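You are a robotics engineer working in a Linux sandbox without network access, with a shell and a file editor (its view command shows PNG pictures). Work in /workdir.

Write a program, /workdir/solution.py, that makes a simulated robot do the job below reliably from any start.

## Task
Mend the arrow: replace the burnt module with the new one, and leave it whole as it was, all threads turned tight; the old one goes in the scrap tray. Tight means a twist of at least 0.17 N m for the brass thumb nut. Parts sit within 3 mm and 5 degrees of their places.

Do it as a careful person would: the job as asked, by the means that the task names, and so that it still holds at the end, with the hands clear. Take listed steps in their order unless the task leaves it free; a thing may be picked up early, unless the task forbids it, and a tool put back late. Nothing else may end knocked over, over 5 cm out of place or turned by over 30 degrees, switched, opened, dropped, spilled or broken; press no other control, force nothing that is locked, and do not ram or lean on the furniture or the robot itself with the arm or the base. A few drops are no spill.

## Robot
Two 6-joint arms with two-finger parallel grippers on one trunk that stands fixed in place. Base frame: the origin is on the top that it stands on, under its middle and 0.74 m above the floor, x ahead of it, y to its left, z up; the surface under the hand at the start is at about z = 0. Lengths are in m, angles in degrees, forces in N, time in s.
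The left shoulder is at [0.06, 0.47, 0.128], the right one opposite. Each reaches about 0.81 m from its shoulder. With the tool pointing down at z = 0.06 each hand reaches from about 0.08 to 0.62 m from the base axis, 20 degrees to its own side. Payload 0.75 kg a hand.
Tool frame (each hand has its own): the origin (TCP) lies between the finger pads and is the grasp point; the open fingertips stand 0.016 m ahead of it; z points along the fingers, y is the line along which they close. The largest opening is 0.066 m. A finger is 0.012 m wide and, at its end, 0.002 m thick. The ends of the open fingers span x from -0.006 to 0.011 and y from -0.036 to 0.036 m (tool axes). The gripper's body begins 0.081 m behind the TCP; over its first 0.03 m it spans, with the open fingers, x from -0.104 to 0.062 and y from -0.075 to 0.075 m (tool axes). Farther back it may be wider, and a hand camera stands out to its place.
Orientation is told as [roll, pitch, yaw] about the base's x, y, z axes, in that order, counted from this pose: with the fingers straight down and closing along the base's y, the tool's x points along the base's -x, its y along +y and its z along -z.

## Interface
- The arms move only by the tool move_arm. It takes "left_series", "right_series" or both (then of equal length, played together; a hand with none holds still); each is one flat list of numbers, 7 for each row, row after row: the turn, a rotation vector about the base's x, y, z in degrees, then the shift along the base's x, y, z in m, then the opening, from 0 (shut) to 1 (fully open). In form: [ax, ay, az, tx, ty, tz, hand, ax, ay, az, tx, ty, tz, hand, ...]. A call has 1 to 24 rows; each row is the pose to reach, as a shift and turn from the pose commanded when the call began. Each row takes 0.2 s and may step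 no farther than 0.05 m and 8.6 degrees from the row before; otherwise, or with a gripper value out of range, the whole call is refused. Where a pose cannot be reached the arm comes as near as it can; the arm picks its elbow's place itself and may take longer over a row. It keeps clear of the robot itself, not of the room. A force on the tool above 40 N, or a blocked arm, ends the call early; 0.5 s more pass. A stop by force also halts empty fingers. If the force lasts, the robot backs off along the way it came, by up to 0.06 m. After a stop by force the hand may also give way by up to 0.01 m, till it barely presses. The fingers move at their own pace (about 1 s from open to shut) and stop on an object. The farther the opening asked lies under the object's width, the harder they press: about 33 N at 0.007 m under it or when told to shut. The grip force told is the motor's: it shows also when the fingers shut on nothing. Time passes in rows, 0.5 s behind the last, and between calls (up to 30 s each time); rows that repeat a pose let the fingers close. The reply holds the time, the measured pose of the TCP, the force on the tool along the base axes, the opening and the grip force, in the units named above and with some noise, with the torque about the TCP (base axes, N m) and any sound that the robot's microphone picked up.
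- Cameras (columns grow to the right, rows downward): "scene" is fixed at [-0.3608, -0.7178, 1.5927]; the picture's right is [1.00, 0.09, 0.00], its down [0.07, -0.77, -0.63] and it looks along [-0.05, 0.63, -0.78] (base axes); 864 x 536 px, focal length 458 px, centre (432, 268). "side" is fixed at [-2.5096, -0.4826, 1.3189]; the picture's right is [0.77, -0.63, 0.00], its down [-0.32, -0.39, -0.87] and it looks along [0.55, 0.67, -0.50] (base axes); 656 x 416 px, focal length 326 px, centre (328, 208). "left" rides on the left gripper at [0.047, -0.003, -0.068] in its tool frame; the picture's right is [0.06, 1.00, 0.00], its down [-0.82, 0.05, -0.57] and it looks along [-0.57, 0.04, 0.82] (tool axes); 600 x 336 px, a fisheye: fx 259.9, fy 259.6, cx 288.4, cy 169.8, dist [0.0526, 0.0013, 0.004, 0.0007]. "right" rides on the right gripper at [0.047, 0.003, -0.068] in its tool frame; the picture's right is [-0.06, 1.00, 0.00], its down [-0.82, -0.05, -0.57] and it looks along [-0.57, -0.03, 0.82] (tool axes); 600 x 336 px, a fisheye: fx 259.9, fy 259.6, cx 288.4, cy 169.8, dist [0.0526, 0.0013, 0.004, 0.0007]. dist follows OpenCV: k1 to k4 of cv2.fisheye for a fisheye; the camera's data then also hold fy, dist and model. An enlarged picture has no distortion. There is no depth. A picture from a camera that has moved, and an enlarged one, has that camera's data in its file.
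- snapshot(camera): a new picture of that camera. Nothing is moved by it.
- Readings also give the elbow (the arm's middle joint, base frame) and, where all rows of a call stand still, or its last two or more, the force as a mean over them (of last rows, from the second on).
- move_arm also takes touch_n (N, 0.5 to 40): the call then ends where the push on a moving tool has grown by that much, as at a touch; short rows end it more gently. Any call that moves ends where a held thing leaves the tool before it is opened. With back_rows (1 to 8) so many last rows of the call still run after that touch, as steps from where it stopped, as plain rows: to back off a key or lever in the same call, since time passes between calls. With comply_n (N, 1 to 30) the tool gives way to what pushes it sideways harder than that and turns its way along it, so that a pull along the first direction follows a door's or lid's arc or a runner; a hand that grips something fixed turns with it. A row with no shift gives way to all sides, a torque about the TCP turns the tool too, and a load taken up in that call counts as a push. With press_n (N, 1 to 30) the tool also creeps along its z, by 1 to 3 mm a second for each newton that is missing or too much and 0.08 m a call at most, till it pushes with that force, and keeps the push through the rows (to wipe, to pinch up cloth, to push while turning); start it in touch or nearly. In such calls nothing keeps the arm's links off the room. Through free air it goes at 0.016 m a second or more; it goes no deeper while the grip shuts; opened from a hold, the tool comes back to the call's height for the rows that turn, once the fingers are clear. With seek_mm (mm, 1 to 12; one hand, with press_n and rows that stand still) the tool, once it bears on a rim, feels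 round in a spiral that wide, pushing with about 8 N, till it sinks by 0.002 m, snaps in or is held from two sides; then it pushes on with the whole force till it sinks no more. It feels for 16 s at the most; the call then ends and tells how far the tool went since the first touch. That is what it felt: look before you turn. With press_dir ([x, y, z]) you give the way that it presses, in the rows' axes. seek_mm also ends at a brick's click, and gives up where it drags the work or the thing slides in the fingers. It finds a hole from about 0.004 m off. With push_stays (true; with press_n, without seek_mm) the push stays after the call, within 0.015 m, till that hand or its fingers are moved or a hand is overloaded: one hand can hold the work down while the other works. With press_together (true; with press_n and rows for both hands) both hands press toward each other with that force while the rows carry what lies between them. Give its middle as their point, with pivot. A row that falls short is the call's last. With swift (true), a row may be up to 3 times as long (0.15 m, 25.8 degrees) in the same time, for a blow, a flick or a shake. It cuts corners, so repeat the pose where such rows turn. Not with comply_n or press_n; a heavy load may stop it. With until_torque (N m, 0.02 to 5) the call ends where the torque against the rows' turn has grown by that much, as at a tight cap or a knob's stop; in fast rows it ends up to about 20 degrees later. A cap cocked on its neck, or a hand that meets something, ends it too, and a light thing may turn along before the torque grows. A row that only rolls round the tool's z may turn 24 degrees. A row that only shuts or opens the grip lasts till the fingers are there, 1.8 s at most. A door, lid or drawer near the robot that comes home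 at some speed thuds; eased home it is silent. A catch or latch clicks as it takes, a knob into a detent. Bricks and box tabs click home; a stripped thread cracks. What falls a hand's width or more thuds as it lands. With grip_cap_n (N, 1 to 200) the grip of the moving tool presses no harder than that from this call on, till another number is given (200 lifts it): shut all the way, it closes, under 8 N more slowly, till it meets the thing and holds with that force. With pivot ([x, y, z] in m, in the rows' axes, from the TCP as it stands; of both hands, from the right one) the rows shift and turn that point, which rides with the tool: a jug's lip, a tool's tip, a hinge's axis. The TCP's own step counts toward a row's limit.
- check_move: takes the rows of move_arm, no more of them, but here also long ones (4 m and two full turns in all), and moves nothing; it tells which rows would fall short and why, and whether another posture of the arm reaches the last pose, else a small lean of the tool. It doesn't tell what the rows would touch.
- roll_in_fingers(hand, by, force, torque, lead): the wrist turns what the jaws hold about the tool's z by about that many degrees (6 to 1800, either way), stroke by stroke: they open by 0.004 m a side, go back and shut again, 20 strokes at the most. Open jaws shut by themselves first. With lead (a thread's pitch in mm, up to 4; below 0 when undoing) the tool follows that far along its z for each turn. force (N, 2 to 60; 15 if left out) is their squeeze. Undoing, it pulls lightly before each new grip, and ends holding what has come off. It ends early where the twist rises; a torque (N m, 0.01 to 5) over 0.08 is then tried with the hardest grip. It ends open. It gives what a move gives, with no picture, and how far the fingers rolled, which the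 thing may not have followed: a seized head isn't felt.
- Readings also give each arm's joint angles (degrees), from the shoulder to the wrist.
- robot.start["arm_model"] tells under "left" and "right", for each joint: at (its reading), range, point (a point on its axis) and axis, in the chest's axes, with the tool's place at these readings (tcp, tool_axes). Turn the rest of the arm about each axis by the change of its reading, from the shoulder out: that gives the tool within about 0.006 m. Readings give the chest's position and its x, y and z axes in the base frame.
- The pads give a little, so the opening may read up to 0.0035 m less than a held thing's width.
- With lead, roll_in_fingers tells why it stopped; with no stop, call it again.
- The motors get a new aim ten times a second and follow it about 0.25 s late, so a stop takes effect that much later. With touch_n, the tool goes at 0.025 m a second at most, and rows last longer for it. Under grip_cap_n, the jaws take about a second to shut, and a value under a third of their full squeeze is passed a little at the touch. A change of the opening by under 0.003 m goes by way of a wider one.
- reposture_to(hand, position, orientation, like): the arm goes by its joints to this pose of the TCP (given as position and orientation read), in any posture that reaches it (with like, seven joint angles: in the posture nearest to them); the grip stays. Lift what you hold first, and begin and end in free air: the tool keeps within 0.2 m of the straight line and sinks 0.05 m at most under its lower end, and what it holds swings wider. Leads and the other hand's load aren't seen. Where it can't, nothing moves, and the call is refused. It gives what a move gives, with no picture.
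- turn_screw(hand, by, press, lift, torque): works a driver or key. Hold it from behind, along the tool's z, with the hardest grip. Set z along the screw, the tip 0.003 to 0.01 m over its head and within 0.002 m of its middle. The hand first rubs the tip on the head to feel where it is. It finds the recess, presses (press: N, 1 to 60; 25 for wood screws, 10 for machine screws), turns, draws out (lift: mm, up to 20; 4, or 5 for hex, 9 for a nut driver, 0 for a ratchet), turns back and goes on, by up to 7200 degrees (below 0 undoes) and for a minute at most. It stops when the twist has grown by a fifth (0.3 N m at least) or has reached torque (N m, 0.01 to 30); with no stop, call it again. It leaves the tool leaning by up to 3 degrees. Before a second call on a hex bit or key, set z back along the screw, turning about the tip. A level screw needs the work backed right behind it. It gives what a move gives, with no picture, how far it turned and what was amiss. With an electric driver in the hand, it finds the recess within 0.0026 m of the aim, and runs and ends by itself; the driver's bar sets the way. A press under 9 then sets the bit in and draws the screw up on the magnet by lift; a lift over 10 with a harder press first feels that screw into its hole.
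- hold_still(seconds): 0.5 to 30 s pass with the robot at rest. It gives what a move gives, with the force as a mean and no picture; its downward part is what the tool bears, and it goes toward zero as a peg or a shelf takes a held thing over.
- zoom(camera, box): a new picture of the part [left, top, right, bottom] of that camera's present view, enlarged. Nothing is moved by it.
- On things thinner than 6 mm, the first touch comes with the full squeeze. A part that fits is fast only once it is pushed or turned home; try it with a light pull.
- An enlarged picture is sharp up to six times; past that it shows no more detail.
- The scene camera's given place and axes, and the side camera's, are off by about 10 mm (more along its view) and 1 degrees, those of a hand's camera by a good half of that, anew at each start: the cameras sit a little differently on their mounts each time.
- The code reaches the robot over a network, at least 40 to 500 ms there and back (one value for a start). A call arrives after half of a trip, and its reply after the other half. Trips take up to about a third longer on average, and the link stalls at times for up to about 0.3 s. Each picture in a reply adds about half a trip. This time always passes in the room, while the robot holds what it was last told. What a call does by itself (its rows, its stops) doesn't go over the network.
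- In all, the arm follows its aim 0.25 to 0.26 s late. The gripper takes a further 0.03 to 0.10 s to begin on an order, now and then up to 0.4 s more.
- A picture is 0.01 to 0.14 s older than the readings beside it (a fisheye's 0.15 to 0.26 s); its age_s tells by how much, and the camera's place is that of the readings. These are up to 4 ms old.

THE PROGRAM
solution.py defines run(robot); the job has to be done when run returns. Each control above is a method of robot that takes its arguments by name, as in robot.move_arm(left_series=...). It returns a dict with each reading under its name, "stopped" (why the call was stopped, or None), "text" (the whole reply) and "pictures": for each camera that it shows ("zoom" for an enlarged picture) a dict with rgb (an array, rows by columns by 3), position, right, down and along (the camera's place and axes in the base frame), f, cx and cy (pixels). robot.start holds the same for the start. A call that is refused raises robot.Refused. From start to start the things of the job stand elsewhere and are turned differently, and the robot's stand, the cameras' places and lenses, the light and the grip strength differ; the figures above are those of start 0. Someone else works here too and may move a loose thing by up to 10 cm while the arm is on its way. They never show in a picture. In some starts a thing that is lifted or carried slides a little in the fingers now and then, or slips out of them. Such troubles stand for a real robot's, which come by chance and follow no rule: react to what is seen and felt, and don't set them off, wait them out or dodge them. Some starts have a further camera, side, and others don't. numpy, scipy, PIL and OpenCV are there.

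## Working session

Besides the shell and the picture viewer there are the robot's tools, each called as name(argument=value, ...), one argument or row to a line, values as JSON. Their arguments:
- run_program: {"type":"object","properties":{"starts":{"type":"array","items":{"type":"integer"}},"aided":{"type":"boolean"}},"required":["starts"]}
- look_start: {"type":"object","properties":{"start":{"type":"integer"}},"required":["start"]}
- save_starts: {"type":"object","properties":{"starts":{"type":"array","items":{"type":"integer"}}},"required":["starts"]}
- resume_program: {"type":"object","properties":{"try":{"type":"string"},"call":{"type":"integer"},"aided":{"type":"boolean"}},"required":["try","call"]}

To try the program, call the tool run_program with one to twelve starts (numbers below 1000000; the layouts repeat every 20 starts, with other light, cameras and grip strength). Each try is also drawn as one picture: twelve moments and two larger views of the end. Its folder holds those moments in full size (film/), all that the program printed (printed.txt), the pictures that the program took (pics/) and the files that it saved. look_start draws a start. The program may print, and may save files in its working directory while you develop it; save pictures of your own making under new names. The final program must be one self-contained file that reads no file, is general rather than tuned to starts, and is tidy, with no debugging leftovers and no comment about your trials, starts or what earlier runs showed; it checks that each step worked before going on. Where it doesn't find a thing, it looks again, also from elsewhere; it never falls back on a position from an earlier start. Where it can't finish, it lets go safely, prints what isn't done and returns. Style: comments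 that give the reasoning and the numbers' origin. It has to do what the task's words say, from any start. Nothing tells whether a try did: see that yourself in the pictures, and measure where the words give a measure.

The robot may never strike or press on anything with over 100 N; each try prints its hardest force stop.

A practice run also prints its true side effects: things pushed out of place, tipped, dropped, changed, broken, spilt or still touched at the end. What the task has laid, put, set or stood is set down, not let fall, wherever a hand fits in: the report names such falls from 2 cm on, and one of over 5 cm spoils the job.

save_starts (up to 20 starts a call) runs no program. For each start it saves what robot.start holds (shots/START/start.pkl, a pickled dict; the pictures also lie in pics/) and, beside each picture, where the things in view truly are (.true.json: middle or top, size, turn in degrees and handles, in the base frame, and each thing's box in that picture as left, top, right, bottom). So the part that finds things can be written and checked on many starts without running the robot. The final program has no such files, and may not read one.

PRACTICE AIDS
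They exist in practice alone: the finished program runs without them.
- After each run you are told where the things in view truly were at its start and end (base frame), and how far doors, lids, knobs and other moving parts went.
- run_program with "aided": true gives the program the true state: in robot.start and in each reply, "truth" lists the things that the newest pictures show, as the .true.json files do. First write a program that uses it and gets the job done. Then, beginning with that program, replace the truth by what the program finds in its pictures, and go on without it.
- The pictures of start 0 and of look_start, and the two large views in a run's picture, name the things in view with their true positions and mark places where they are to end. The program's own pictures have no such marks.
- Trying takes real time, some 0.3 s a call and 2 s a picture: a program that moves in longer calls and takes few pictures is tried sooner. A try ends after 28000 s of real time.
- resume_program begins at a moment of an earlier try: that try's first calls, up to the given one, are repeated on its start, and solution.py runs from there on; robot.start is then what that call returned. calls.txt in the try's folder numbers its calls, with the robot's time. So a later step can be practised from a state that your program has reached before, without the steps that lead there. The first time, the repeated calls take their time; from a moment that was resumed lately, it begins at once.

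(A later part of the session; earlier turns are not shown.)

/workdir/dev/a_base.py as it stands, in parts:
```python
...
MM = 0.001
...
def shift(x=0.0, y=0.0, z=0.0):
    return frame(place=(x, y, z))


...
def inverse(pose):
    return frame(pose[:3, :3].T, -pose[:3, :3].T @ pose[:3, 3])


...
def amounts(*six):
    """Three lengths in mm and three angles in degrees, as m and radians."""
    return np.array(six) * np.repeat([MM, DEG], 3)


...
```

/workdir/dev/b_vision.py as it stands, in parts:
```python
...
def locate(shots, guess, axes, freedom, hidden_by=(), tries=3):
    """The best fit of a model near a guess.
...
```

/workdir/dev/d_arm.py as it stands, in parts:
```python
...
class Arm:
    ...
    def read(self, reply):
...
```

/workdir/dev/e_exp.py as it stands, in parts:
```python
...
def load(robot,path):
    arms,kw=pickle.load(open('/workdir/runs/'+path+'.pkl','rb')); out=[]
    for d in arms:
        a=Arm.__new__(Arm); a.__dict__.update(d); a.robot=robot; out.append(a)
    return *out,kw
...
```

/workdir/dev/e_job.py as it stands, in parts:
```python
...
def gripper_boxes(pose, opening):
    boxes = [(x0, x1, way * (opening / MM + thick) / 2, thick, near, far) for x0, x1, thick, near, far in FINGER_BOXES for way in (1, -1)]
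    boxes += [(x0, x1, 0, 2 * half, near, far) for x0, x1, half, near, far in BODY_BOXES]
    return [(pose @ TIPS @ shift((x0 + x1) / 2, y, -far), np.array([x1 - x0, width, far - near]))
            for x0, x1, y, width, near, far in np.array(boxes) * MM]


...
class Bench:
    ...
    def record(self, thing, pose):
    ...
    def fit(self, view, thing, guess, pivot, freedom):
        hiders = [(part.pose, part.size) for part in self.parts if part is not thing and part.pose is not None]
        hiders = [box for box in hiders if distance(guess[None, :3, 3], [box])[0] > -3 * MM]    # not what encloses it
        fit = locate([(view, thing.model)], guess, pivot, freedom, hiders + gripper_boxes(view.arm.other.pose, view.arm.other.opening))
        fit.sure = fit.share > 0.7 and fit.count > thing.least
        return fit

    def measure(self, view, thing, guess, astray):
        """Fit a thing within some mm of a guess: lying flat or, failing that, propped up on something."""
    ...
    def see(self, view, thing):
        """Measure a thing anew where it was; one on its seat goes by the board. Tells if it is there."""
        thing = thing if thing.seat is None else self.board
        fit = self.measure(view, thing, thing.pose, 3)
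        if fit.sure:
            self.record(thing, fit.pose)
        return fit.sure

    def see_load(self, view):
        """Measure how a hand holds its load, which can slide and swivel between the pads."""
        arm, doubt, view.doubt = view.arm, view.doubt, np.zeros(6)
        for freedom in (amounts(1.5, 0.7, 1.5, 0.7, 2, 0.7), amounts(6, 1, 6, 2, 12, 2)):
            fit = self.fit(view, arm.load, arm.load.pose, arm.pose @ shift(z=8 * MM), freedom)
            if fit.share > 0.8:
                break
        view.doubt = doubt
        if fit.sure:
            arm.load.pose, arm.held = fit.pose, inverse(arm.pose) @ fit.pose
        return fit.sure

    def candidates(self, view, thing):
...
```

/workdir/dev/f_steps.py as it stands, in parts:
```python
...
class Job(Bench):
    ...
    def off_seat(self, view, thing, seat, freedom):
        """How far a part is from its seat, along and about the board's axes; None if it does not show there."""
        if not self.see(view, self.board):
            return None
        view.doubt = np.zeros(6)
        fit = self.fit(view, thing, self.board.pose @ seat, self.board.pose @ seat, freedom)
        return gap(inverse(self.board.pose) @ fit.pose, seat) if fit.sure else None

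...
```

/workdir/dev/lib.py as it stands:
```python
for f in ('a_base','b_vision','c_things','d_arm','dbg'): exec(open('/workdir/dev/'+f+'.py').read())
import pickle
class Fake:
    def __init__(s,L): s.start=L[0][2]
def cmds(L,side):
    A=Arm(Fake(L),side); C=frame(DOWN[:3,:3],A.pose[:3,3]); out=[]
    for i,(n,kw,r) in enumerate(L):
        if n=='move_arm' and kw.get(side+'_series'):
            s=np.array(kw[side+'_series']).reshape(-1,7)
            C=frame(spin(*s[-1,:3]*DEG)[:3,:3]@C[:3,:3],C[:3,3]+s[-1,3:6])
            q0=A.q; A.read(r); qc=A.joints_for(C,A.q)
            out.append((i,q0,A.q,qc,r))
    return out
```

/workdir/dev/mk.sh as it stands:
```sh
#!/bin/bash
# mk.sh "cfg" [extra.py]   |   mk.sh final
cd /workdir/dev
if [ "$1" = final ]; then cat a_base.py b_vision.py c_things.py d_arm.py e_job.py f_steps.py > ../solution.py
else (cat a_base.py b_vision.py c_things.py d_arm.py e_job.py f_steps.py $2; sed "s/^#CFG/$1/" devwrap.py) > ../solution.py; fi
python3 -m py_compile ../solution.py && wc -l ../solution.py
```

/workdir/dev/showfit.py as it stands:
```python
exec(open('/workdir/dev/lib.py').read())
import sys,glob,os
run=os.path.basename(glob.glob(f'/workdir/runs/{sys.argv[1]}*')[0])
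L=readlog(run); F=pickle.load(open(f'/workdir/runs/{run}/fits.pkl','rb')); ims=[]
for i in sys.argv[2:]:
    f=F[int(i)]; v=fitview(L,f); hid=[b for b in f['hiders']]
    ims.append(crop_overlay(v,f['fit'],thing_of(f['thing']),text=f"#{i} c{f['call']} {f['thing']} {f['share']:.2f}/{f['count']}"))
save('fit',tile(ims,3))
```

```bash
cd /workdir; head -95 runs/023_start16/printed.txt | cut -c1-210
```

```text
[0] ===== lift_hood
[1]   fit#0 sign 0.85/170 (229.4,155.9,-1.0,y-63.6,t0.5) d=[ 0.98  1.51 -1.   -0.24  0.38  0.33] 
[1] plan hood 80 places -> left (0.0,-0.1,28.0,y90.0,t0.5) 
[2] travel left (263.0,88.9,75.4,y26.4,t0.0) miss [ 0.79 -2.05  1.09 -0.01 -0.21  0.33] q [62. 19. 93.  2. 67. 91.] sag [-0.01 -0.33  0.35  0.25 -1.38 -0.39] 
[3]   fit#1 sign 0.95/120 (228.2,155.6,0.3,y-63.7,t0.1) d=[-1.2  -0.34  0.3   0.    0.12 -0.17] 
[6]   settle [-0.74  0.19 -0.37  0.04  0.13  0.04] 
[7]   fit#2 sign 0.93/107 (228.4,155.5,0.3,y-63.8,t0.2) d=[ 0.1  -0.12  0.3   0.02  0.17 -0.02] 
[14]   settle [-0.22  0.25 -0.98 -0.05  0.03  0.08] 
[15]   fit#3 sign 0.96/64 (228.5,155.4,0.3,y-63.6,t0.1) d=[ 0.13 -0.14  0.3  -0.05  0.11  0.11] 
[15]   settle [-0.48  0.3  -1.08  0.01  0.08 -0.03] 
[16] GRIP hood left 0.0472 (261.4,88.5,39.1,y26.3,t0.3) 
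[18]   fit#4 hood 0.57/72 (259.4,86.5,55.5,y-63.9,t2.8) d=[-2.91 -1.37 -3.21 -1.02  2.45 -0.2 ] 
[18]   fit#5 hood 0.93/129 (261.6,88.4,52.6,y-63.5,t1.4) d=[-0.71  0.53 -6.17  0.04  1.12  0.15] 
[18]   held True [ -0.36   0.2  -32.99] tilt 1.4 
[19] travel left (179.6,-40.1,63.0,y26.3,t1.4) miss [-0.83 -1.73  0.07 -0.43 -0.32 -0.38] q [ 77.  38.  65.   1.  77. 106.] sag [ 0.02 -0.7   0.29  0.12 -0.86  0.22] 
[20]   fit#6 hood 0.95/131 (179.5,-41.8,30.0,y-63.8,t0.5) d=[ 0.11  0.2  -0.12  0.23 -0.17  0.05] 
[20]   held True [ -0.18   0.33 -33.11] tilt 1.2 
[22]   set_down 5.7 -> (179.0,-39.3,33.4,y26.4,t1.1) F [-2.1  8.1  7.2] load (179.4,-39.1,0.2,y-63.4,t0.1) 
[26]   fit#7 hood 0.97/144 (179.3,-38.3,0.1,y-63.2,t0.1) d=[-0.02  0.18  0.06  0.02 -0.05  0.02] 
[26] CHECKPOINT 2 lift_hood [('arrow sig', [0.227, 0.154, 0.024], -64.0, 0), ('grey hood', [0.177, -0.04, 0.014], -63.0, 0), ('new modul', [0.163, -0.119, 0.01], 80.0, 0), ('brass thu', [0.158, 0.037, 0.007], 8
[26] ===== scrap_module
[27]   fit#8 sign 0.94/77 (230.3,157.5,-1.3,y-63.6,t0.3) d=[ 1.73  2.13 -1.26 -0.2   0.29  0.03] 
[27] plan_pull (0.0,4.4,26.4,y-90.0,t29.7) [-0.   -0.49 -0.87] hold (108.0,-30.0,12.0,y-95.7,t35.0) [-0.41  0.41 -0.82] 
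[28] travel left (260.0,446.5,220.0,y0.0,t0.0) miss [-0.94 -0.76  6.91 -0.21 -1.45  0.04] q [  6. -31. 119.   2.  91.   9.] sag [-0.29 -0.02  0.27 -0.02 -1.33 -0.09] 
[30] travel right (248.8,39.0,69.2,y-159.3,t34.7) miss [-8.72 -6.49 -9.51 -1.7   0.43  0.11] q [  68.   21.  100.    8.   27. -138.] sag [-0.    0.19  0.21  1.04 -2.67 -0.64] 
[31]   fit#9 sign 0.91/182 (227.8,154.5,0.0,y-63.4,t0.2) d=[-2.46 -3.05  0.03  0.18  0.15  0.17] 
[32]   settle [ 0.18  0.96  1.61  0.36 -0.42 -0.03] 
[33]   fit#10 sign 0.90/171 (227.6,154.6,0.4,y-63.5,t0.0) d=[-0.2   0.19  0.42  0.03 -0.03 -0.04] 
[34]   settle [ 0.08 -0.44  0.21  0.1  -0.   -0.03] 
[36]   set_down 6.2 -> (246.1,36.6,26.4,y-159.1,t35.5) F [-2.  -5.2  8.6] load None 
[37]   press right 15 -> (246.5,36.7,26.1,y-159.1,t35.6) F [-0.9 -2.7 22. ] other [ 1.1 -0.8 -0.9] 
[39] travel left (278.5,96.2,65.3,y-153.4,t29.6) miss [-0.38  4.76 -8.13  1.6   0.25  0.45] q [  47.   26.   92.   31.   74. -114.] sag [-0.02 -0.47 -0.03  0.78 -1.12 -0.76] 
[40]   fit#11 sign 0.84/85 (228.5,155.5,0.2,y-63.7,t0.4) d=[ 0.91  0.85  0.17 -0.04 -0.38 -0.18] 
[41]   settle [-0.05 -0.65  0.87 -0.19  0.13 -0.19] 
[42]   fit#12 sign 0.88/78 (228.8,155.4,0.4,y-63.6,t0.4) d=[ 0.28 -0.13  0.35 -0.04 -0.36  0.01] 
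[44]   settle [-0.59 -0.03  0.13 -0.16 -0.02  0.09] 
[45]   fit#13 sign 0.96/52 (228.7,155.4,0.3,y-63.6,t0.3) d=[-0.06  0.06  0.29 -0.15 -0.28  0.02] 
[51] travel right (260.0,-446.5,220.0,y0.0,t0.0) miss [ 5.65  5.65  4.34  1.71 -0.23  1.62] q [  4. -30. 119.   8.  92.   5.] sag [ 0.12  0.22  1.17 -0.2  -2.19  0.73] 
the burnt module was moved
[52]   fit#14 sign 0.84/109 (228.9,155.6,0.5,y-63.6,t0.4) d=[ 0.11  0.27  0.51 -0.03 -0.38  0.08] 
[52] plan_pull (0.1,4.6,26.3,y-89.9,t30.3) [-0.   -0.5  -0.86] hold (108.0,-30.0,12.0,y-95.7,t35.0) [-0.41  0.41 -0.82] 
[54] travel left (260.0,446.5,220.0,y0.0,t0.0) miss [-0.7  -1.36  3.32 -0.64 -0.41 -0.85] q [  6. -31. 119.   3.  91.   8.] sag [ 0.09  0.14  0.27 -0.05 -1.24  0.24] 
[56] travel right (246.7,36.9,70.8,y-159.2,t35.1) miss [-3.06 -7.63 -9.38 -1.76  0.3  -0.16] q [  67.   21.  100.    7.   27. -137.] sag [-0.03  0.14  0.22  0.96 -2.7  -0.48] 
[57]   fit#15 sign 0.93/188 (228.1,154.9,-0.2,y-63.5,t0.3) d=[-0.69 -0.77 -0.15  0.2   0.17  0.08] 
[59]   settle [ 0.94  0.14  1.39  0.2  -0.29 -0.23] 
[60]   fit#16 sign 0.92/171 (227.8,154.7,0.5,y-63.4,t0.1) d=[-0.35 -0.1   0.55  0.05  0.01  0.09] 
[61]   settle [ 0.12 -1.05 -1.5  -0.47 -0.02  0.07] 
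[63]   set_down 4.6 -> (246.9,36.2,26.5,y-159.0,t35.4) F [-1.3  0.5  6.6] load None 
[64]   press right 15 -> (247.1,36.0,26.1,y-159.0,t35.6) F [ 2.4  3.7 21.3] other [ 0.8 -1.1 -0.9] 
[66] travel left (278.9,96.4,65.3,y-153.3,t30.3) miss [-3.34  2.99 -9.48  1.73  0.57  0.44] q [  47.   26.   92.   32.   75. -114.] sag [-0.07 -0.44 -0.08  0.61 -0.93 -0.83] 
[67]   fit#17 sign 0.83/83 (228.6,155.6,0.4,y-63.6,t0.4) d=[ 0.77  0.87  0.45 -0.03 -0.36 -0.2 ] 
[68]   settle [-1.07 -0.05 -0.42  0.08  0.3  -0.25] 
[69]   fit#18 sign 0.88/82 (228.6,155.7,0.3,y-63.7,t0.3) d=[ 0.09  0.12  0.34  0.02 -0.33 -0.07] 
[74]   settle [ 0.12  0.12  0.23 -0.25  0.2   0.16] 
[75]   fit#19 sign 0.98/53 (228.7,155.7,0.2,y-63.7,t0.3) d=[ 0.11 -0.03  0.23 -0.11 -0.28 -0.  ] 
[80] travel right (260.0,-446.5,220.0,y0.0,t0.0) miss [ 5.42  5.79  4.    2.09 -0.27  1.82] q [  4. -30. 119.   9.  92.   5.] sag [ 0.56  0.28  1.18 -0.05 -2.47  0.95] 
the burnt module was moved
[81]   fit#20 sign 0.80/104 (228.9,155.4,0.2,y-63.6,t0.4) d=[ 0.26 -0.34  0.22 -0.1  -0.42  0.09] 
[81] plan_pull (0.1,4.6,26.3,y-89.8,t30.3) [-0.   -0.51 -0.86] hold (108.0,-30.0,12.0,y-95.7,t35.0) [-0.41  0.41 -0.82] 
[83] travel left (260.0,446.5,220.0,y0.0,t0.0) miss [ 0.76 -1.38  3.47 -0.24 -0.42 -0.76] q [  6. -30. 119.   3.  91.   8.] sag [-0.1  -0.08  0.25  0.05 -1.19  0.23] 
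[85] travel right (246.6,36.7,70.7,y-159.1,t35.0) miss [-7.13 -5.07 -7.38 -1.24  0.28  0.1 ] q [  68.   21.  100.    7.   26. -137.] sag [-0.05  0.32  0.09  1.09 -2.56 -0.59] 
[86]   fit#21 sign 0.91/186 (228.1,154.7,0.1,y-63.3,t0.3) d=[-0.68 -0.67  0.06  0.26  0.19  0.24] 
[87]   settle [ 0.25  1.12  1.57  0.23 -0.38 -0.07] 
[88]   fit#22 sign 0.91/171 (227.8,154.6,0.6,y-63.4,t0.1) d=[-0.37 -0.07  0.58  0.06 -0.03 -0.05] 
[89]   settle [-0.07  0.12 -0.46  0.28  0.18 -0.13] 
[91]   set_down 5.5 -> (246.0,36.1,26.3,y-158.9,t35.4) F [-3.4 -6.9  5.7] load None 
[92]   press right 15 -> (246.2,36.0,26.1,y-158.9,t35.4) F [-3.2 -2.5 18.5] other [ 0.9 -0.9 -0.9] 
[94] travel left (278.9,96.3,65.4,y-153.2,t30.3) miss [-2.45  3.81 -6.1   1.14  0.62  0.38] q [  46.   26.   92.   32.   75. -115.] sag [ 0.07 -0.26 -0.24  0.36 -1.13 -0.32] 
[95]   fit#23 sign 0.77/92 (228.6,155.6,0.3,y-63.5,t0.4) d=[ 0.83  0.93  0.27 -0.12 -0.4  -0.17] 
[96]   settle [-0.83  0.36 -1.58  0.35  0.33  0.04] 
[97]   fit#24 sign 0.88/82 (228.7,155.6,0.3,y-63.6,t0.4) d=[ 0.12  0.05  0.29 -0.08 -0.39 -0.03] 
[100]   settle [0.29 0.4  0.22 0.15 0.07 0.13] 
[101]   fit#25 sign 0.98/59 (228.6,155.5,0.6,y-63.6,t0.3) d=[-0.06 -0.08  0.62  0.04 -0.32  0.02] 
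[104]   settle [-0.4   0.43 -0.41 -0.16  0.36 -0.19] 
[105] GRIP burnt module left 0.0228 (279.2,97.2,38.6,y-153.5,t30.4) 
[106]   HEARD pop
[106]   press left -2 -> (279.1,96.6,39.9,y-153.6,t30.5) F [ 1.3 -1.  -3.6] other [-1.6 -1.5 20.7] 
[107]   press left -4 -> (279.2,96.9,40.5,y-153.6,t30.5) F [-0.7  0.4 -6.4] other [-1.3 -2.2 20.3] 
[108]   press left -6 -> (280.6,93.3,46.7,y-154.1,t30.6) F [ 2.9 -4.4 -5.2] other [-2.2 -1.7 19.8] 
[111]   fit#26 burnt module 0.65/31 (278.6,89.8,31.4,y-63.1,t1.5) d=[-0.06  0.05 -0.21 -0.19  0.36  0.16] 
[111]   fit#27 burnt module 0.65/31 (278.5,89.6,31.2,y-62.9,t1.6) d=[-0.2  -0.12 -0.38 -0.49  0.61  0.33] 
[111]   held False [ -9.25   0.19 -24.47] tilt 30.7 
[116] travel right (260.0,-446.5,220.0,y0.0,t0.0) miss [ 4.53  8.19  4.63  2.78 -0.14  1.98] q [  4. -30. 119.   9.  92.   4.] sag [ 0.43  0.17  1.33 -0.21 -2.48  0.63] 
[118] travel left (277.4,-150.1,74.8,y-33.3,t30.7) miss [ -2.42   1.55 -14.24   1.79   0.77  -1.47] q [ 76.  55.  37. -19.  67.  49.] sag [ 0.08 -0.42  0.34 -0.56 -1.17  1.1 ] 
[119]   fit#28 scrap tray 0.82/40 (279.7,-150.2,0.7,y82.1,t0.1) d=[-1.55  2.37  0.7   0.07 -0.08 -0.18] 
[120] travel left (268.7,-117.1,103.4,y-33.6,t20.0) miss [  0.18   0.04 -12.01   1.11   0.31   0.76] q [70. 46. 46.  2. 69. 38.] sag [-0.02 -1.78  0.82 -0.17 -1.45  0.18] 
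[121]   fit#29 scrap tray 0.99/66 (278.7,-149.9,0.5,y82.2,t0.1) d=[-2.53  2.69  0.45 -0.06  0.07 -0.09] 
[121] FOUND scrap tray (278.7,-149.9,0.5,y82.2,t0.1) back 0.360 
[122] travel left (275.1,-147.2,74.8,y-37.4,t30.7) miss [-2.99 -0.47  6.08 -0.41  0.15 -0.83] q [ 76.  50.  44. -18.  62.  46.] sag [-0.13 -0.84  0.15 -0.7  -1.1   0.92] 
[123]   fit#30 scrap tray 0.94/48 (279.3,-150.2,0.6,y82.2,t0.0) d=[ 0.6  -0.34  0.58  0.02 -0.03 -0.03] 
[124] travel left (266.2,-114.4,103.4,y-36.3,t20.0) miss [ 3.29  1.06 -4.86  0.51 -0.28  0.79] q [70. 44. 48.  2. 68. 36.] sag [-0.02 -1.33  0.21 -0.01 -1.06  0.17] 
[125]   fit#31 scrap tray 0.96/64 (278.9,-149.3,1.1,y82.1,t0.2) d=[ 0.15  0.58  1.05 -0.17  0.01 -0.1 ] 
[125] FOUND scrap tray (278.9,-149.3,1.1,y82.1,t0.2) back 0.360 
[126] travel left (275.3,-146.4,74.8,y-39.9,t30.7) miss [-0.52 -1.43  4.24 -0.29  0.06 -0.22] q [ 76.  50.  45. -17.  61.  44.] sag [-0.04 -1.29  0.89 -0.32 -1.41  0.58] 
[127]   fit#32 scrap tray 0.92/48 (279.6,-150.3,0.8,y82.2,t0.1) d=[ 0.68 -1.09  0.8  -0.   -0.06  0.08] 
```

```bash
cd /workdir/dev; python3 - <<'EOF'
s=open('e_job.py').read()
s=s.replace('''        fit = locate([(view, thing.model)], guess, pivot, freedom, hiders + gripper_boxes(view.arm.other.pose, view.arm.other.opening))
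        fit.sure = fit.share > 0.7 and fit.count > thing.least
        return fit
''','''        hiders += gripper_boxes(view.arm.other.pose, view.arm.other.opening)
        fit = locate([(view, thing.model)], guess, pivot, freedom, hiders)
        # A thing that is where it was expected needs less proof than one that is found anew.
        fit.likely, fit.sure = fit.share > 0.6 and fit.count > 20, fit.share > 0.7 and fit.count > thing.least
        return fit
''')
s=s.replace('''        fit = self.measure(view, thing, thing.pose, 3)
        if fit.sure:
            self.record(thing, fit.pose)
        return fit.sure
''','''        fit = self.measure(view, thing, thing.pose, 3)
        if fit.share < 0.75:
            wider = self.measure(view, thing, thing.pose, 10)
            fit = wider if wider.sure and wider.share > fit.share + 0.1 else fit
        if fit.likely:
            self.record(thing, fit.pose)
        return fit.likely
''')
s=s.replace('''        for freedom in (amounts(1.5, 0.7, 1.5, 0.7, 2, 0.7), amounts(6, 1, 6, 2, 12, 2)):
            fit = self.fit(view, arm.load, arm.load.pose, arm.pose @ shift(z=8 * MM), freedom)
            if fit.share > 0.8:
                break
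        view.doubt = doubt
        if fit.sure:
            arm.load.pose, arm.held = fit.pose, inverse(arm.pose) @ fit.pose
        return fit.sure
''','''        pads = arm.pose @ shift(z=8 * MM)
        fit = self.fit(view, arm.load, arm.load.pose, pads, amounts(1.5, 0.7, 1.5, 0.7, 2, 0.7))
        if fit.share < 0.85:
            slid = self.fit(view, arm.load, arm.load.pose, pads, amounts(6, 1, 6, 2, 12, 2))
            fit = slid if slid.share > fit.share + 0.05 and slid.count >= fit.count else fit
        view.doubt = doubt
        if fit.likely:
            arm.load.pose, arm.held = fit.pose, inverse(arm.pose) @ fit.pose
        return fit.likely
''')
open('e_job.py','w').write(s)
s=open('f_steps.py').read()
s=s.replace("seat) if fit.sure else None","seat) if fit.likely else None")
open('f_steps.py','w').write(s)
EOF
./mk.sh "RESUME=('023_start16',2);UNTIL=5"; tail -3 ../runs/023_start16/calls.txt; sed -n 194,198p ../runs/023_start16/calls.txt | cut -c1-150
```

```text
1752 ../solution.py
357 731.6 s snapshot
358 734.2 s move_arm
359 734.5 s snapshot
194 409.9 s move_arm
195 412.3 s move_arm
196 412.5 s snapshot
197 413.0 s snapshot
198 420.1 s move_arm
```

resume_program(
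  try="023_start16",
  call=196,
  aided=true,
)

```text
start 16: the program ran to its end; ended at 875 s after 281 calls; force stops 0; side effects: arrow module is still touched; picture: runs/024_start16/film.png
truly, at the start (base frame, m): arrow sign board middle [0.227, 0.157, 0.024], turned -63.0 degrees; grey hood middle [0.261, 0.09, 0.026], turned -63.0 degrees; new module middle [0.163, -0.119, 0.01], turned 80.0 degrees; brass thumb nut middle [0.239, 0.079, 0.047], turned -63.0 degrees; scrap tray top [0.276, -0.152, 0.004], turned 82.0 degrees; scrap tray middle [0.276, -0.152, 0.012], turned 82.0 degrees; arrow sign leaflet middle [0.571, -0.008, 0.133], turned -90.0 degrees; yellow neon reel middle [0.545, 0.405, 0.018], turned -138.0 degrees; blue neon vee middle [0.294, -0.315, 0.008], turned -86.0 degrees; orange neon curl middle [0.391, -0.34, 0.008], turned -98.0 degrees; long blue neon stroke middle [0.195, -0.315, 0.008], turned -93.0 degrees
truly, at the end (base frame, m): arrow sign board middle [0.228, 0.164, 0.024], turned -62.0 degrees; grey hood middle [0.176, -0.039, 0.014], turned -64.0 degrees; new module middle [0.229, 0.16, 0.151], turned -63.0 degrees; brass thumb nut middle [0.158, 0.037, 0.007], turned 8.0 degrees; burnt module middle [0.277, -0.155, 0.014], turned 36.0 degrees; scrap tray top [0.276, -0.152, 0.004], turned 82.0 degrees; marked clear plate middle [0.27, -0.53, 0.005], turned -90.0 degrees; blue neon vee middle [0.294, -0.315, 0.008], turned -86.0 degrees; long blue neon stroke middle [0.195, -0.315, 0.008], turned -93.0 degrees; orange neon curl middle [0.391, -0.34, 0.008], turned -98.0 degrees; gel glue bottle middle [0.385, -0.725, 0.061], turned -90.0 degrees; cocktail sign leaflet middle [0.569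, -0.53, 0.133], turned -90.0 degrees; scrap tray middle [0.276, -0.152, 0.012], turned 82.0 degrees; arrow sign leaflet middle [0.571, -0.008, 0.133], turned -90.0 degrees; yellow neon reel middle [0.545, 0.405, 0.018], turned -138.0 degrees
  0.24] 
[269]   fit#126 new module 0.93/70 (275.6,104.7,14.3,y-63.2,t0.1) d=[ 0.22  0.02  1.86  0.05 -0.05  0.12] 
[270]   settle [-0.09  0.19 -0.26  0.39  0.26  0.29] 
[271]   fit#127 new module 0.90/70 (275.4,104.9,14.1,y-63.2,t0.1) d=[-0.21  0.19  1.67  0.06 -0.03 -0.04] 
[272]   settle [ 0.13  0.07 -0.14  0.06  0.03 -0.22] 
[273]   fit#128 new module 0.88/70 (275.5,104.8,14.0,y-63.3,t0.1) d=[ 0.07 -0.03  1.57  0.01  0.07 -0.11] 
[273]   settle [ 0.05  0.1  -0.05  0.1  -0.07 -0.11] 
[274] GRIP new module left 0.0228 (275.3,104.8,36.5,y26.5,t0.1) 
[276]   fit#129 new module 0.81/46 (274.3,106.1,26.8,y-63.3,t0.7) d=[-0.32 -0.26  0.03 -0.11  0.29  0.05] 
[276]   fit#130 new module 0.81/46 (274.2,106.0,26.8,y-63.3,t0.8) d=[-0.37 -0.27  0.09 -0.09  0.4   0.07] 
[276]   held True [ -0.23  -0.11 -22.42] tilt 0.3 
[277] travel left (276.2,105.1,54.7,y26.9,t0.3) miss [ 1.36  0.73  3.36  0.18 -0.39  0.35] q [59. 19. 97.  2. 63. 89.] sag [-0.05 -0.94  0.19  0.43 -1.25 -0.34] 
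[278]   fit#131 new module 0.81/46 (277.6,105.7,35.7,y-62.5,t0.3) d=[-0.05 -0.05  0.07 -0.06  0.13  0.02] 
[278]   fit#132 new module 0.82/45 (277.6,105.8,35.7,y-62.4,t0.3) d=[-0.05 -0.04  0.05 -0.1   0.13  0.07] 
[278]   held True [ -0.29  -0.13 -22.36] tilt 0.5 
[278]   fit#133 sign 0.52/40 (237.9,160.3,1.3,y-62.4,t0.3) d=[ 9.34 -4.6   1.28 -0.13 -0.22  0.51] 
[278]   fit#134 sign 0.46/37 (238.3,159.9,0.2,y-62.3,t0.0) d=[ 9.76 -5.04  0.15 -0.02 -0.04  0.52] 
[280]   HEARD pop
[280] travel left (228.6,164.9,160.0,y27.2,t0.0) miss [ 1.13 -2.42  8.58 -1.15 -0.55 -0.21] q [ 61.  -1. 103.   3.  77.  90.] sag [-0.03 -0.44  0.76  0.35 -1.13 -0.19] 
[281]   fit#135 sign 0.98/178 (229.4,165.1,-0.1,y-62.2,t0.3) d=[ 0.81  0.17 -0.07  0.22  0.21  0.67] 
[281] FOUND sign (229.4,165.1,-0.1,y-62.2,t0.3) back 0.360 
the new module and its seat do not show as they did
Traceback (most recent call last):
  File "solution.py", line 1743, in g
    try: f(job)
         ~^^^^^
  File "solution.py", line 1636, in fit_module
    self.bring(self.new, lambda: [self.board.pose @ Board.SOCKET], put, [self.left])
    ~~~~~~~~~~^^^^^^^^^^^^^^^^^^^^^^^^^^^^^^^^^^^^^^^^^^^^^^^^^^^^^^^^^^^^^^^^^^^^^^
  File "solution.py", line 1416, in bring
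    raise Trouble(f'the {thing.name} would not go into its place')
<run_path>.Trouble: the new module would not go into its place
Stopped: the new module would not go into its place. Not done: fitting the new module; putting the hood back; tightening the thumb nut; clearing the hands.
```

```bash
cd /workdir; sed -n '/GRIP burnt/,$p' runs/024_start16/printed.txt | grep -v settle | head -110 | cut -c1-170
```

```text
[26] GRIP burnt module left 0.0228 (279.2,97.1,39.2,y-153.5,t28.5) 
[27]   HEARD pop
[27]   press left -2 -> (279.4,96.7,40.7,y-153.6,t28.5) F [ 1.3  0.2 -0.9] other [-1.1 -3.7 21.1] 
[28]   press left -4 -> (279.8,95.3,43.5,y-153.6,t28.7) F [-0.1 -1.  -4.9] other [-1.2 -4.3 21. ] 
[29]   press left -6 -> (281.6,91.5,50.0,y-153.9,t28.8) F [ 4.9 -5.  -3.7] other [-0.1 -3.2 20.6] 
[32]   fit#6 burnt module 0.65/31 (278.4,89.4,31.8,y-63.3,t0.7) d=[ 0.02  0.27 -0.22 -0.1   0.25  0.21] 
[32]   fit#7 burnt module 0.67/32 (278.2,89.2,31.6,y-63.1,t1.0) d=[-0.16  0.1  -0.44 -0.36  0.6   0.39] 
[32]   held True [ -8.95   0.17 -25.54] tilt 28.6 
[36] travel right (260.0,-446.5,220.0,y0.0,t0.0) miss [ 4.55  7.75  2.22  2.87 -0.26  2.45] q [  4. -30. 119.   9.  92.   4.] sag [ 0.52  0.19  0.9  -0.23 -2.2   0.97] 
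[38] travel left (278.7,-149.0,75.7,y-53.4,t28.6) miss [-1.03  1.31 -5.13  0.53  0.55 -0.78] q [73. 49. 46. -7. 58. 24.] sag [ 0.18 -0.76  0.56 -0.36 -0.93  0.6 ] 
[39]   fit#8 scrap tray 0.91/50 (278.7,-150.1,0.9,y81.7,t0.0) d=[-2.52  2.43  0.92  0.02 -0.04 -0.62] 
[40]   fit#9 burnt module 0.98/48 (279.9,-151.0,43.6,y35.8,t0.8) d=[-0.08  0.03 -0.17 -0.02  0.07 -0.12] 
[40]   held True [ -9.09   0.13 -25.66] tilt 28.6 
[42]   set_down 2.6 -> (278.0,-149.1,32.2,y-53.6,t28.7) F [ 2.  -4.1  5.4] load (280.6,-152.6,5.3,y36.5,t0.2) 
[46]   fit#10 burnt module 0.57/40 (280.7,-153.1,3.7,y36.3,t0.1) d=[ 0.04  0.08 -1.2   0.05  0.01 -0.1 ] 
[46]   fit#11 burnt module 0.67/47 (279.2,-149.4,-0.7,y38.0,t20.8) d=[-1.37  3.79 -5.61 17.88 10.64  1.96] 
[46]   fit#12 burnt module 0.57/40 (280.7,-153.1,3.7,y36.4,t0.1) d=[ 0.06  0.06 -1.23  0.06  0.01 -0.08] 
[46]   fit#13 burnt module 0.67/47 (279.3,-149.3,-0.7,y38.1,t20.8) d=[-1.35  3.83 -5.58 17.91 10.58  2.06] 
[46] CHECKPOINT 3 scrap_module [('arrow sig', [0.227, 0.154, 0.024], -64.0, 0), ('grey hood', [0.177, -0.04, 0.014], -64.0, 0), ('new modul', [0.163, -0.119, 0.01], 80.0,
[46] ===== fit_module
[48] travel left (260.0,446.5,220.0,y0.0,t0.0) miss [ 0.02  0.04 11.   -0.29 -1.93 -0.35] q [  6. -31. 119.   3.  91.   8.] sag [ 0.21 -0.03  0.23 -0.14 -1.19  0.58] 
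[49] travel right (167.0,-119.5,110.0,y2.2,t0.0) miss [-3.85 -3.56 -3.68 -0.78  0.08  0.36] q [ 71.   5. 108.   6.  70.  71.] sag [ 0.13  0.1   0.5  -0.07 -2.25  0.56] 
[50]   fit#14 new module 1.00/70 (167.0,-119.9,1.2,y79.9,t0.0) d=[ 0.06 -0.41  1.16  0.02 -0.04  0.16] 
[50] FOUND new module (167.0,-119.9,1.2,y79.9,t0.0) back 0.360 
[50] plan new module 1 places -> left (0.0,2.3,25.8,y-90.0,t15.0) 
[51] travel right (260.0,-446.5,220.0,y0.0,t0.0) miss [ 4.5  -0.18  2.81  0.25 -0.21  0.06] q [  4. -30. 119.   7.  92.   7.] sag [ 0.55  0.1   1.03 -0.29 -2.33  1.03] 
[53] travel left (164.7,-119.5,55.6,y-10.1,t15.0) miss [ -4.33  -0.19 -10.9    0.89  -0.03  -0.39] q [ 85.  58.  33. -12.  87.  77.] sag [-0.04 -1.06  0.76 -0.1  -1.24  0
[54]   fit#15 new module 0.78/65 (165.9,-118.0,1.4,y79.7,t0.1) d=[-1.16  1.93  1.44  0.12  0.03 -0.24] 
[54]   fit#16 new module 0.93/76 (166.4,-117.4,1.1,y79.8,t3.0) d=[-0.67  2.5  -0.03  2.   -2.13 -0.12] 
[58]   fit#17 new module 0.80/66 (165.8,-118.4,1.3,y79.7,t0.0) d=[-0.1  -0.44  1.27  0.03 -0.01 -0.03] 
[61]   fit#18 new module 0.76/65 (166.0,-118.0,1.1,y79.5,t0.0) d=[ 0.19  0.46  1.06  0.   -0.04 -0.16] 
[61]   fit#19 new module 0.79/67 (165.8,-118.0,1.2,y79.7,t0.4) d=[ 0.01  0.44 -0.03  0.04  0.38 -0.  ] 
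[62] GRIP new module left 0.0228 (164.2,-118.1,28.9,y-10.1,t14.9) 
[64]   fit#20 new module 0.69/42 (167.1,-120.7,28.2,y79.9,t1.4) d=[ 0.17 -0.45  1.1  -0.26 -1.06  0.29] 
[64]   fit#21 new module 0.70/42 (167.4,-120.7,27.9,y80.3,t2.2) d=[ 0.46 -0.38  0.79 -0.05 -2.    0.68] 
[64]   held True [ -4.95   0.13 -26.35] tilt 13.8 
[66] travel left (276.3,95.5,59.5,y-153.5,t13.4) miss [-2.3   4.47  2.2  -0.18 -0.57  0.82] q [  54.   20.   96.   17.   66. -103.] sag [ 0.01 -0.33  0.11  0.2  -0.95 -0.
[67]   fit#22 new module 0.47/28 (273.4,99.8,33.4,y-62.9,t1.0) d=[ 0.2   0.62 -1.49  0.05 -0.08 -0.12] 
[67]   fit#23 new module 0.65/41 (273.2,99.2,31.7,y-62.5,t2.8) d=[ 0.04 -0.02 -3.24  0.81 -1.74  0.33] 
[67]   held True [ -5.7    0.14 -29.5 ] tilt 15.7 
[67]   fit#24 sign 0.94/90 (228.4,154.7,-0.6,y-63.3,t0.5) d=[-0.17 -0.71 -0.58 -0.44 -0.13  0.3 ] 
[72]   fit#25 new module 0.71/45 (275.4,95.0,31.9,y-63.5,t0.2) d=[ 0.12  0.07  0.07 -0.05 -0.01  0.03] 
[72]   fit#26 new module 0.71/45 (275.5,95.0,31.9,y-63.4,t0.2) d=[ 0.16  0.05  0.1  -0.17 -0.1   0.06] 
[72]   held True [ -5.82   0.13 -29.39] tilt 15.7 
[72]   fit#27 sign 0.91/86 (228.5,154.7,-0.3,y-63.4,t0.3) d=[ 0.14 -0.04 -0.34 -0.32 -0.09 -0.06] 
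[72]   aligned 19.8 [-0.46  0.14 19.81 -0.1   0.3  -0.1 ] 
[73]   fit#28 new module 0.73/46 (275.4,95.0,31.9,y-63.4,t0.2) d=[ 0.   -0.    0.01 -0.04 -0.01  0.01] 
[73]   fit#29 new module 0.73/46 (275.4,94.9,31.9,y-63.4,t0.3) d=[ 0.01 -0.05 -0.01 -0.19 -0.06  0.02] 
[73]   held True [ -5.82   0.14 -29.39] tilt 15.7 
[73]   fit#30 sign 0.90/85 (228.4,154.8,-0.5,y-63.4,t0.3) d=[-0.12  0.1  -0.54 -0.28 -0.1  -0.01] 
[82]   fit#31 new module 0.72/44 (275.9,94.9,18.8,y-63.4,t0.6) d=[ 0.25  0.23  0.31  0.16 -0.3   0.01] 
[82]   fit#32 new module 0.70/43 (276.1,95.0,19.0,y-63.3,t1.0) d=[ 0.43  0.32  0.53  0.25 -0.78  0.06] 
[82]   held True [ -6.05   0.04 -29.  ] tilt 16.0 
[82]   fit#33 sign 0.94/59 (229.0,155.8,0.7,y-63.6,t0.2) d=[ 0.61  0.96  0.73 -0.04 -0.16 -0.29] 
[82]   aligned 5.9 [ 0.45  0.08  5.91  0.11 -0.43  0.26] 
[83]   HEARD snap
[83]   set_down 5.9 -> (277.5,96.3,42.9,y-153.6,t16.0) F [ 2.   0.1 11.1] load (275.7,95.2,13.4,y-63.2,t0.6) 
[87]   fit#34 sign 0.91/107 (228.2,154.9,-0.6,y-63.5,t0.6) d=[-0.77 -0.85 -0.58 -0.45 -0.37  0.19] 
[87]   fit#35 new module 0.89/72 (275.8,95.1,13.9,y-63.1,t1.3) d=[ 0.79  0.5   1.71 -0.9   0.35  0.32] 
[87]   off_seat new module [-0.08  0.93  1.71 -0.71 -0.65  0.33] 
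[88] travel left (275.6,95.3,110.0,y-152.8,t0.0) miss [ 0.9  -0.69  0.7  -0.27  0.24 -0.39] q [ 59.  17.  90.   3.  73. -91.] sag [ 0.2  -0.87  0.52 -0.14 -1.38  0.15] 
[89]   fit#36 new module 1.00/70 (275.9,95.1,14.5,y-63.5,t0.2) d=[ 0.25 -0.12  3.12 -0.1   0.12 -0.33] 
[89] FOUND new module (275.9,95.1,14.5,y-63.5,t0.2) back 0.360 
[89] plan new module 1 places -> left (0.0,-0.0,24.0,y90.0,t0.2) 
[91] travel left (275.9,95.2,69.6,y26.5,t0.0) miss [-0.43  0.66  1.14 -0.06 -0.32 -0.45] q [60. 19. 94.  2. 66. 88.] sag [ 0.08 -0.51  0.2   0.13 -1.2   0.37] 
[92]   fit#37 new module 0.95/70 (274.8,94.7,14.1,y-63.3,t0.1) d=[-1.12 -0.49  2.66  0.07 -0.07  0.22] 
[94]   fit#38 new module 0.90/70 (274.6,94.6,14.2,y-63.3,t0.1) d=[-0.16 -0.1   2.83  0.09 -0.06 -0.01] 
[102]   fit#39 new module 0.88/70 (274.5,94.5,13.8,y-63.3,t0.1) d=[-0.11 -0.03  2.41  0.05  0.02  0.03] 
[103] GRIP new module left 0.0228 (275.2,94.0,39.3,y26.6,t0.6) 
[105]   fit#40 new module 0.84/47 (274.6,94.4,27.3,y-63.4,t0.5) d=[ 0.67 -0.53  0.07  0.19 -0.22 -0.  ] 
[105]   fit#41 new module 0.80/47 (275.7,95.3,25.7,y-63.8,t2.4) d=[ 1.8   0.43 -1.54  1.   -2.23 -0.39] 
[105]   held True [ -0.3    0.06 -25.44] tilt 0.4 
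[106] travel left (274.9,95.1,57.6,y26.5,t0.9) miss [-0.26 -1.82  3.02 -0.16 -0.13 -0.01] q [60. 20. 96.  2. 63. 89.] sag [-0.04 -1.02 -0.    0.28 -0.86 -0.04] 
[107]   fit#42 new module 0.82/46 (274.5,92.7,35.6,y-63.4,t0.7) d=[-0.18 -0.18  0.34 -0.11  0.41  0.03] 
[107]   fit#43 new module 0.80/47 (275.8,93.8,33.7,y-63.9,t2.4) d=[ 1.12  0.9  -1.53  0.81 -1.9  -0.41] 
[107]   held True [ -0.55  -0.03 -25.11] tilt 0.8 
[107]   fit#44 sign 0.51/40 (236.5,147.9,1.0,y-63.8,t0.3) d=[ 8.31 -7.13  1.04 -0.19 -0.2  -0.37] 
[107]   fit#45 sign 0.49/39 (236.8,147.5,0.2,y-63.8,t0.1) d=[ 8.67 -7.51  0.17 -0.02 -0.06 -0.33] 
[109]   HEARD pop
[109] travel left (228.2,155.0,160.0,y26.5,t0.0) miss [ 1.43 -1.24  7.54 -1.04 -0.36  0.04] q [ 61.   0. 102.   3.  77.  90.] sag [ 0.17 -0.43  0.5   0.16 -1.06  0.12] 
[110]   fit#46 sign 0.97/177 (228.8,154.7,-0.0,y-63.8,t0.3) d=[ 0.63 -0.31 -0.04  0.23  0.23 -0.38] 
[110] FOUND sign (228.8,154.7,-0.0,y-63.8,t0.3) back 0.360 
the new module and its seat do not show as they did
[111] travel left (275.7,94.0,56.6,y26.0,t0.6) miss [-1.67  1.49 -0.94  0.48  0.01 -0.11] q [60. 21. 95.  2. 64. 89.] sag [-0.03 -0.4   0.5   0.41 -1.26  0.06] 
[112]   fit#47 new module 0.80/45 (273.2,95.2,30.8,y-64.0,t1.3) d=[-0.56 -0.3   0.21 -0.39  1.01 -0.07] 
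[112]   fit#48 new module 0.86/48 (274.6,96.1,29.0,y-63.7,t2.0) d=[ 0.79  0.52 -1.61  1.21 -0.78  0.19] 
[112]   held True [  0.37   0.08 -26.73] tilt 1.2 
[112]   fit#49 sign 0.90/72 (228.7,154.8,0.1,y-64.1,t0.1) d=[-0.08  0.18  0.15  0.03  0.08 -0.31] 
[117]   fit#50 new module 0.86/48 (274.6,93.6,30.6,y-64.2,t0.1) d=[-0.04  0.21 -0.05  0.08 -0.13  0.11] 
[117]   held True [  0.43   0.29 -26.77] tilt 1.3 
[117]   fit#51 sign 0.91/59 (228.6,155.0,0.2,y-64.1,t0.1) d=[-0.14  0.14  0.21  0.04  0.08  0.  ] 
[117]   aligned 18.5 [ 0.26 -0.35 18.52  0.08 -0.18 -0.01] 
[118]   fit#52 new module 0.84/47 (274.6,93.6,30.6,y-64.1,t0.1) d=[-0.01  0.05 -0.01  0.05  0.01  0.05] 
[118]   fit#53 new module 0.82/46 (274.6,93.7,30.6,y-64.1,t0.2) d=[-0.04  0.13 -0.02  0.28  0.11  0.1 ] 
[118]   held True [  0.44   0.33 -26.78] tilt 1.3 
[118]   fit#54 sign 0.92/60 (228.6,154.9,0.2,y-64.1,t0.1) d=[-0.03 -0.03  0.18  0.04  0.08  0.  ] 
[130]   fit#55 new module 0.84/48 (274.2,93.0,21.0,y-64.1,t0.5) d=[ 0.06 -0.01  0.43  0.14 -0.27  0.07] 
[130]   fit#56 new module 0.84/48 (274.2,93.0,21.1,y-64.1,t0.5) d=[ 0.05  0.    0.45  0.19 -0.25  0.09] 
[130]   held True [  0.49   0.29 -26.35] tilt 1.5 
[130]   fit#57 sign 0.93/56 (228.7,155.1,0.0,y-64.0,t0.0) d=[ 0.13  0.15  0.02 -0.    0.05  0.15] 
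[136]   fit#58 new module 0.84/48 (275.2,94.1,21.5,y-64.0,t0.4) d=[-0.19 -0.11  0.26 -0.17  0.34 -0.06] 
[136]   fit#59 new module 0.89/51 (275.2,94.1,21.5,y-64.0,t0.5) d=[-0.23 -0.14  0.33 -0.21  0.4  -0.11] 
[136]   held True [  0.21   0.26 -26.02] tilt 1.3 
[136]   fit#60 sign 0.96/65 (228.7,155.1,0.7,y-64.2,t0.0) d=[ 0.02  0.02  0.68 -0.02 -0.03 -0.2 ] 
[136]   aligned 8.8 [ 0.18  0.28  8.8  -0.45 -0.14  0.18] 
[137]   HEARD snap
[137]   set_down 8.8 -> (274.9,94.7,38.9,y25.5,t1.8) F [-1.1 -0.5 12.3] load (274.8,94.2,12.9,y-64.1,t0.6) 
[141]   fit#61 sign 0.94/118 (229.0,155.0,0.1,y-64.0,t0.1) d=[ 0.24 -0.12  0.14  0.07 -0.06  0.21] 
[141]   fit#62 new module 1.00/70 (275.0,94.0,14.1,y-64.3,t0.4) d=[-0.39 -0.11  1.99  0.13 -0.3  -0.35] 
[141]   off_seat new module [-0.08 -0.39  1.99  0.33 -0.01 -0.35] 
```

```bash
cd /workdir/dev; python3 - <<'EOF'
import pickle
L=pickle.load(open('/workdir/runs/024_start16/log.pkl','rb'))
for i in (1,4,50,64,67,82,87,89,141):
    for t in L[i][2].get('truth') or []:
        if 'module' in t['name'] or 'board' in t['name']: print(i,{k:v for k,v in t.items() if k not in('box','pixel')})
EOF
python3 showfit.py 024 15 17 20 22 23 25 31 35 36 40 62 10
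```

```text
1 {'name': 'arrow sign board', 'centre': [0.227, 0.154, 0.024], 'size': [0.24, 0.132, 0.047], 'yaw': -64.0, 'tilt': 0, 'foot_top_z': [0.0, 0.047]}
1 {'name': 'new module', 'centre': [0.163, -0.119, 0.01], 'size': [0.024, 0.046, 0.019], 'yaw': 80.0, 'tilt': 0, 'foot_top_z': [0.0, 0.019]}
1 {'name': 'burnt module', 'centre': [0.273, 0.093, 0.022], 'size': [0.024, 0.046, 0.019], 'yaw': -64.0, 'tilt': 0, 'foot_top_z': [0.012, 0.031]}
4 {'name': 'arrow sign board', 'centre': [0.227, 0.154, 0.024], 'size': [0.24, 0.132, 0.047], 'yaw': -64.0, 'tilt': 0, 'foot_top_z': [0.0, 0.047]}
4 {'name': 'new module', 'centre': [0.163, -0.119, 0.01], 'size': [0.024, 0.046, 0.019], 'yaw': 80.0, 'tilt': 0, 'foot_top_z': [0.0, 0.019]}
4 {'name': 'burnt module', 'centre': [0.273, 0.093, 0.022], 'size': [0.024, 0.046, 0.019], 'yaw': -64.0, 'tilt': 0, 'foot_top_z': [0.012, 0.031]}
50 {'name': 'arrow sign board', 'centre': [0.227, 0.154, 0.024], 'size': [0.24, 0.132, 0.047], 'yaw': -64.0, 'tilt': 0, 'foot_top_z': [0.0, 0.047]}
50 {'name': 'new module', 'centre': [0.163, -0.119, 0.01], 'size': [0.024, 0.046, 0.019], 'yaw': 80.0, 'tilt': 0, 'foot_top_z': [0.0, 0.019]}
50 {'name': 'burnt module', 'centre': [0.277, -0.155, 0.014], 'size': [0.024, 0.046, 0.019], 'yaw': 36.0, 'tilt': 0, 'foot_top_z': [0.004, 0.023]}
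64 {'name': 'arrow sign board', 'centre': [0.227, 0.154, 0.024], 'size': [0.24, 0.132, 0.047], 'yaw': -64.0, 'tilt': 0, 'foot_top_z': [0.0, 0.047]}
64 {'name': 'new module', 'centre': [0.164, -0.122, 0.036], 'size': [0.024, 0.046, 0.019], 'yaw': 80.0, 'tilt': 1, 'foot_top_z': [0.027, 0.046]}
64 {'name': 'burnt module', 'centre': [0.277, -0.155, 0.014], 'size': [0.024, 0.046, 0.019], 'yaw': 36.0, 'tilt': 0, 'foot_top_z': [0.004, 0.023]}
67 {'name': 'arrow sign board', 'centre': [0.227, 0.154, 0.024], 'size': [0.24, 0.132, 0.047], 'yaw': -64.0, 'tilt': 0, 'foot_top_z': [0.0, 0.047]}
67 {'name': 'new module', 'centre': [0.271, 0.097, 0.04], 'size': [0.024, 0.046, 0.019], 'yaw': -63.0, 'tilt': 3, 'foot_top_z': [0.03, 0.051]}
67 {'name': 'burnt module', 'centre': [0.277, -0.155, 0.014], 'size': [0.024, 0.046, 0.019], 'yaw': 36.0, 'tilt': 0, 'foot_top_z': [0.004, 0.023]}
82 {'name': 'arrow sign board', 'centre': [0.227, 0.154, 0.024], 'size': [0.24, 0.132, 0.047], 'yaw': -64.0, 'tilt': 0, 'foot_top_z': [0.0, 0.047]}
82 {'name': 'new module', 'centre': [0.273, 0.093, 0.027], 'size': [0.024, 0.046, 0.019], 'yaw': -64.0, 'tilt': 1, 'foot_top_z': [0.017, 0.037]}
82 {'name': 'burnt module', 'centre': [0.277, -0.155, 0.014], 'size': [0.024, 0.046, 0.019], 'yaw': 36.0, 'tilt': 0, 'foot_top_z': [0.004, 0.023]}
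87 {'name': 'arrow sign board', 'centre': [0.227, 0.154, 0.024], 'size': [0.24, 0.132, 0.047], 'yaw': -64.0, 'tilt': 0, 'foot_top_z': [0.0, 0.047]}
87 {'name': 'new module', 'centre': [0.273, 0.093, 0.022], 'size': [0.024, 0.046, 0.019], 'yaw': -63.0, 'tilt': 0, 'foot_top_z': [0.012, 0.031]}
87 {'name': 'burnt module', 'centre': [0.277, -0.155, 0.014], 'size': [0.024, 0.046, 0.019], 'yaw': 36.0, 'tilt': 0, 'foot_top_z': [0.004, 0.023]}
89 {'name': 'arrow sign board', 'centre': [0.227, 0.154, 0.024], 'size': [0.24, 0.132, 0.047], 'yaw': -64.0, 'tilt': 0, 'foot_top_z': [0.0, 0.047]}
89 {'name': 'new module', 'centre': [0.273, 0.093, 0.022], 'size': [0.024, 0.046, 0.019], 'yaw': -63.0, 'tilt': 0, 'foot_top_z': [0.012, 0.031]}
89 {'name': 'burnt module', 'centre': [0.277, -0.155, 0.014], 'size': [0.024, 0.046, 0.019], 'yaw': 36.0, 'tilt': 0, 'foot_top_z': [0.004, 0.023]}
141 {'name': 'arrow sign board', 'centre': [0.227, 0.153, 0.024], 'size': [0.24, 0.132, 0.047], 'yaw': -64.0, 'tilt': 0, 'foot_top_z': [0.0, 0.047]}
141 {'name': 'new module', 'centre': [0.273, 0.092, 0.022], 'size': [0.024, 0.046, 0.019], 'yaw': -64.0, 'tilt': 0, 'foot_top_z': [0.012, 0.031]}
141 {'name': 'burnt module', 'centre': [0.277, -0.155, 0.014], 'size': [0.024, 0.046, 0.019], 'yaw': 36.0, 'tilt': 0, 'foot_top_z': [0.004, 0.023]}
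```

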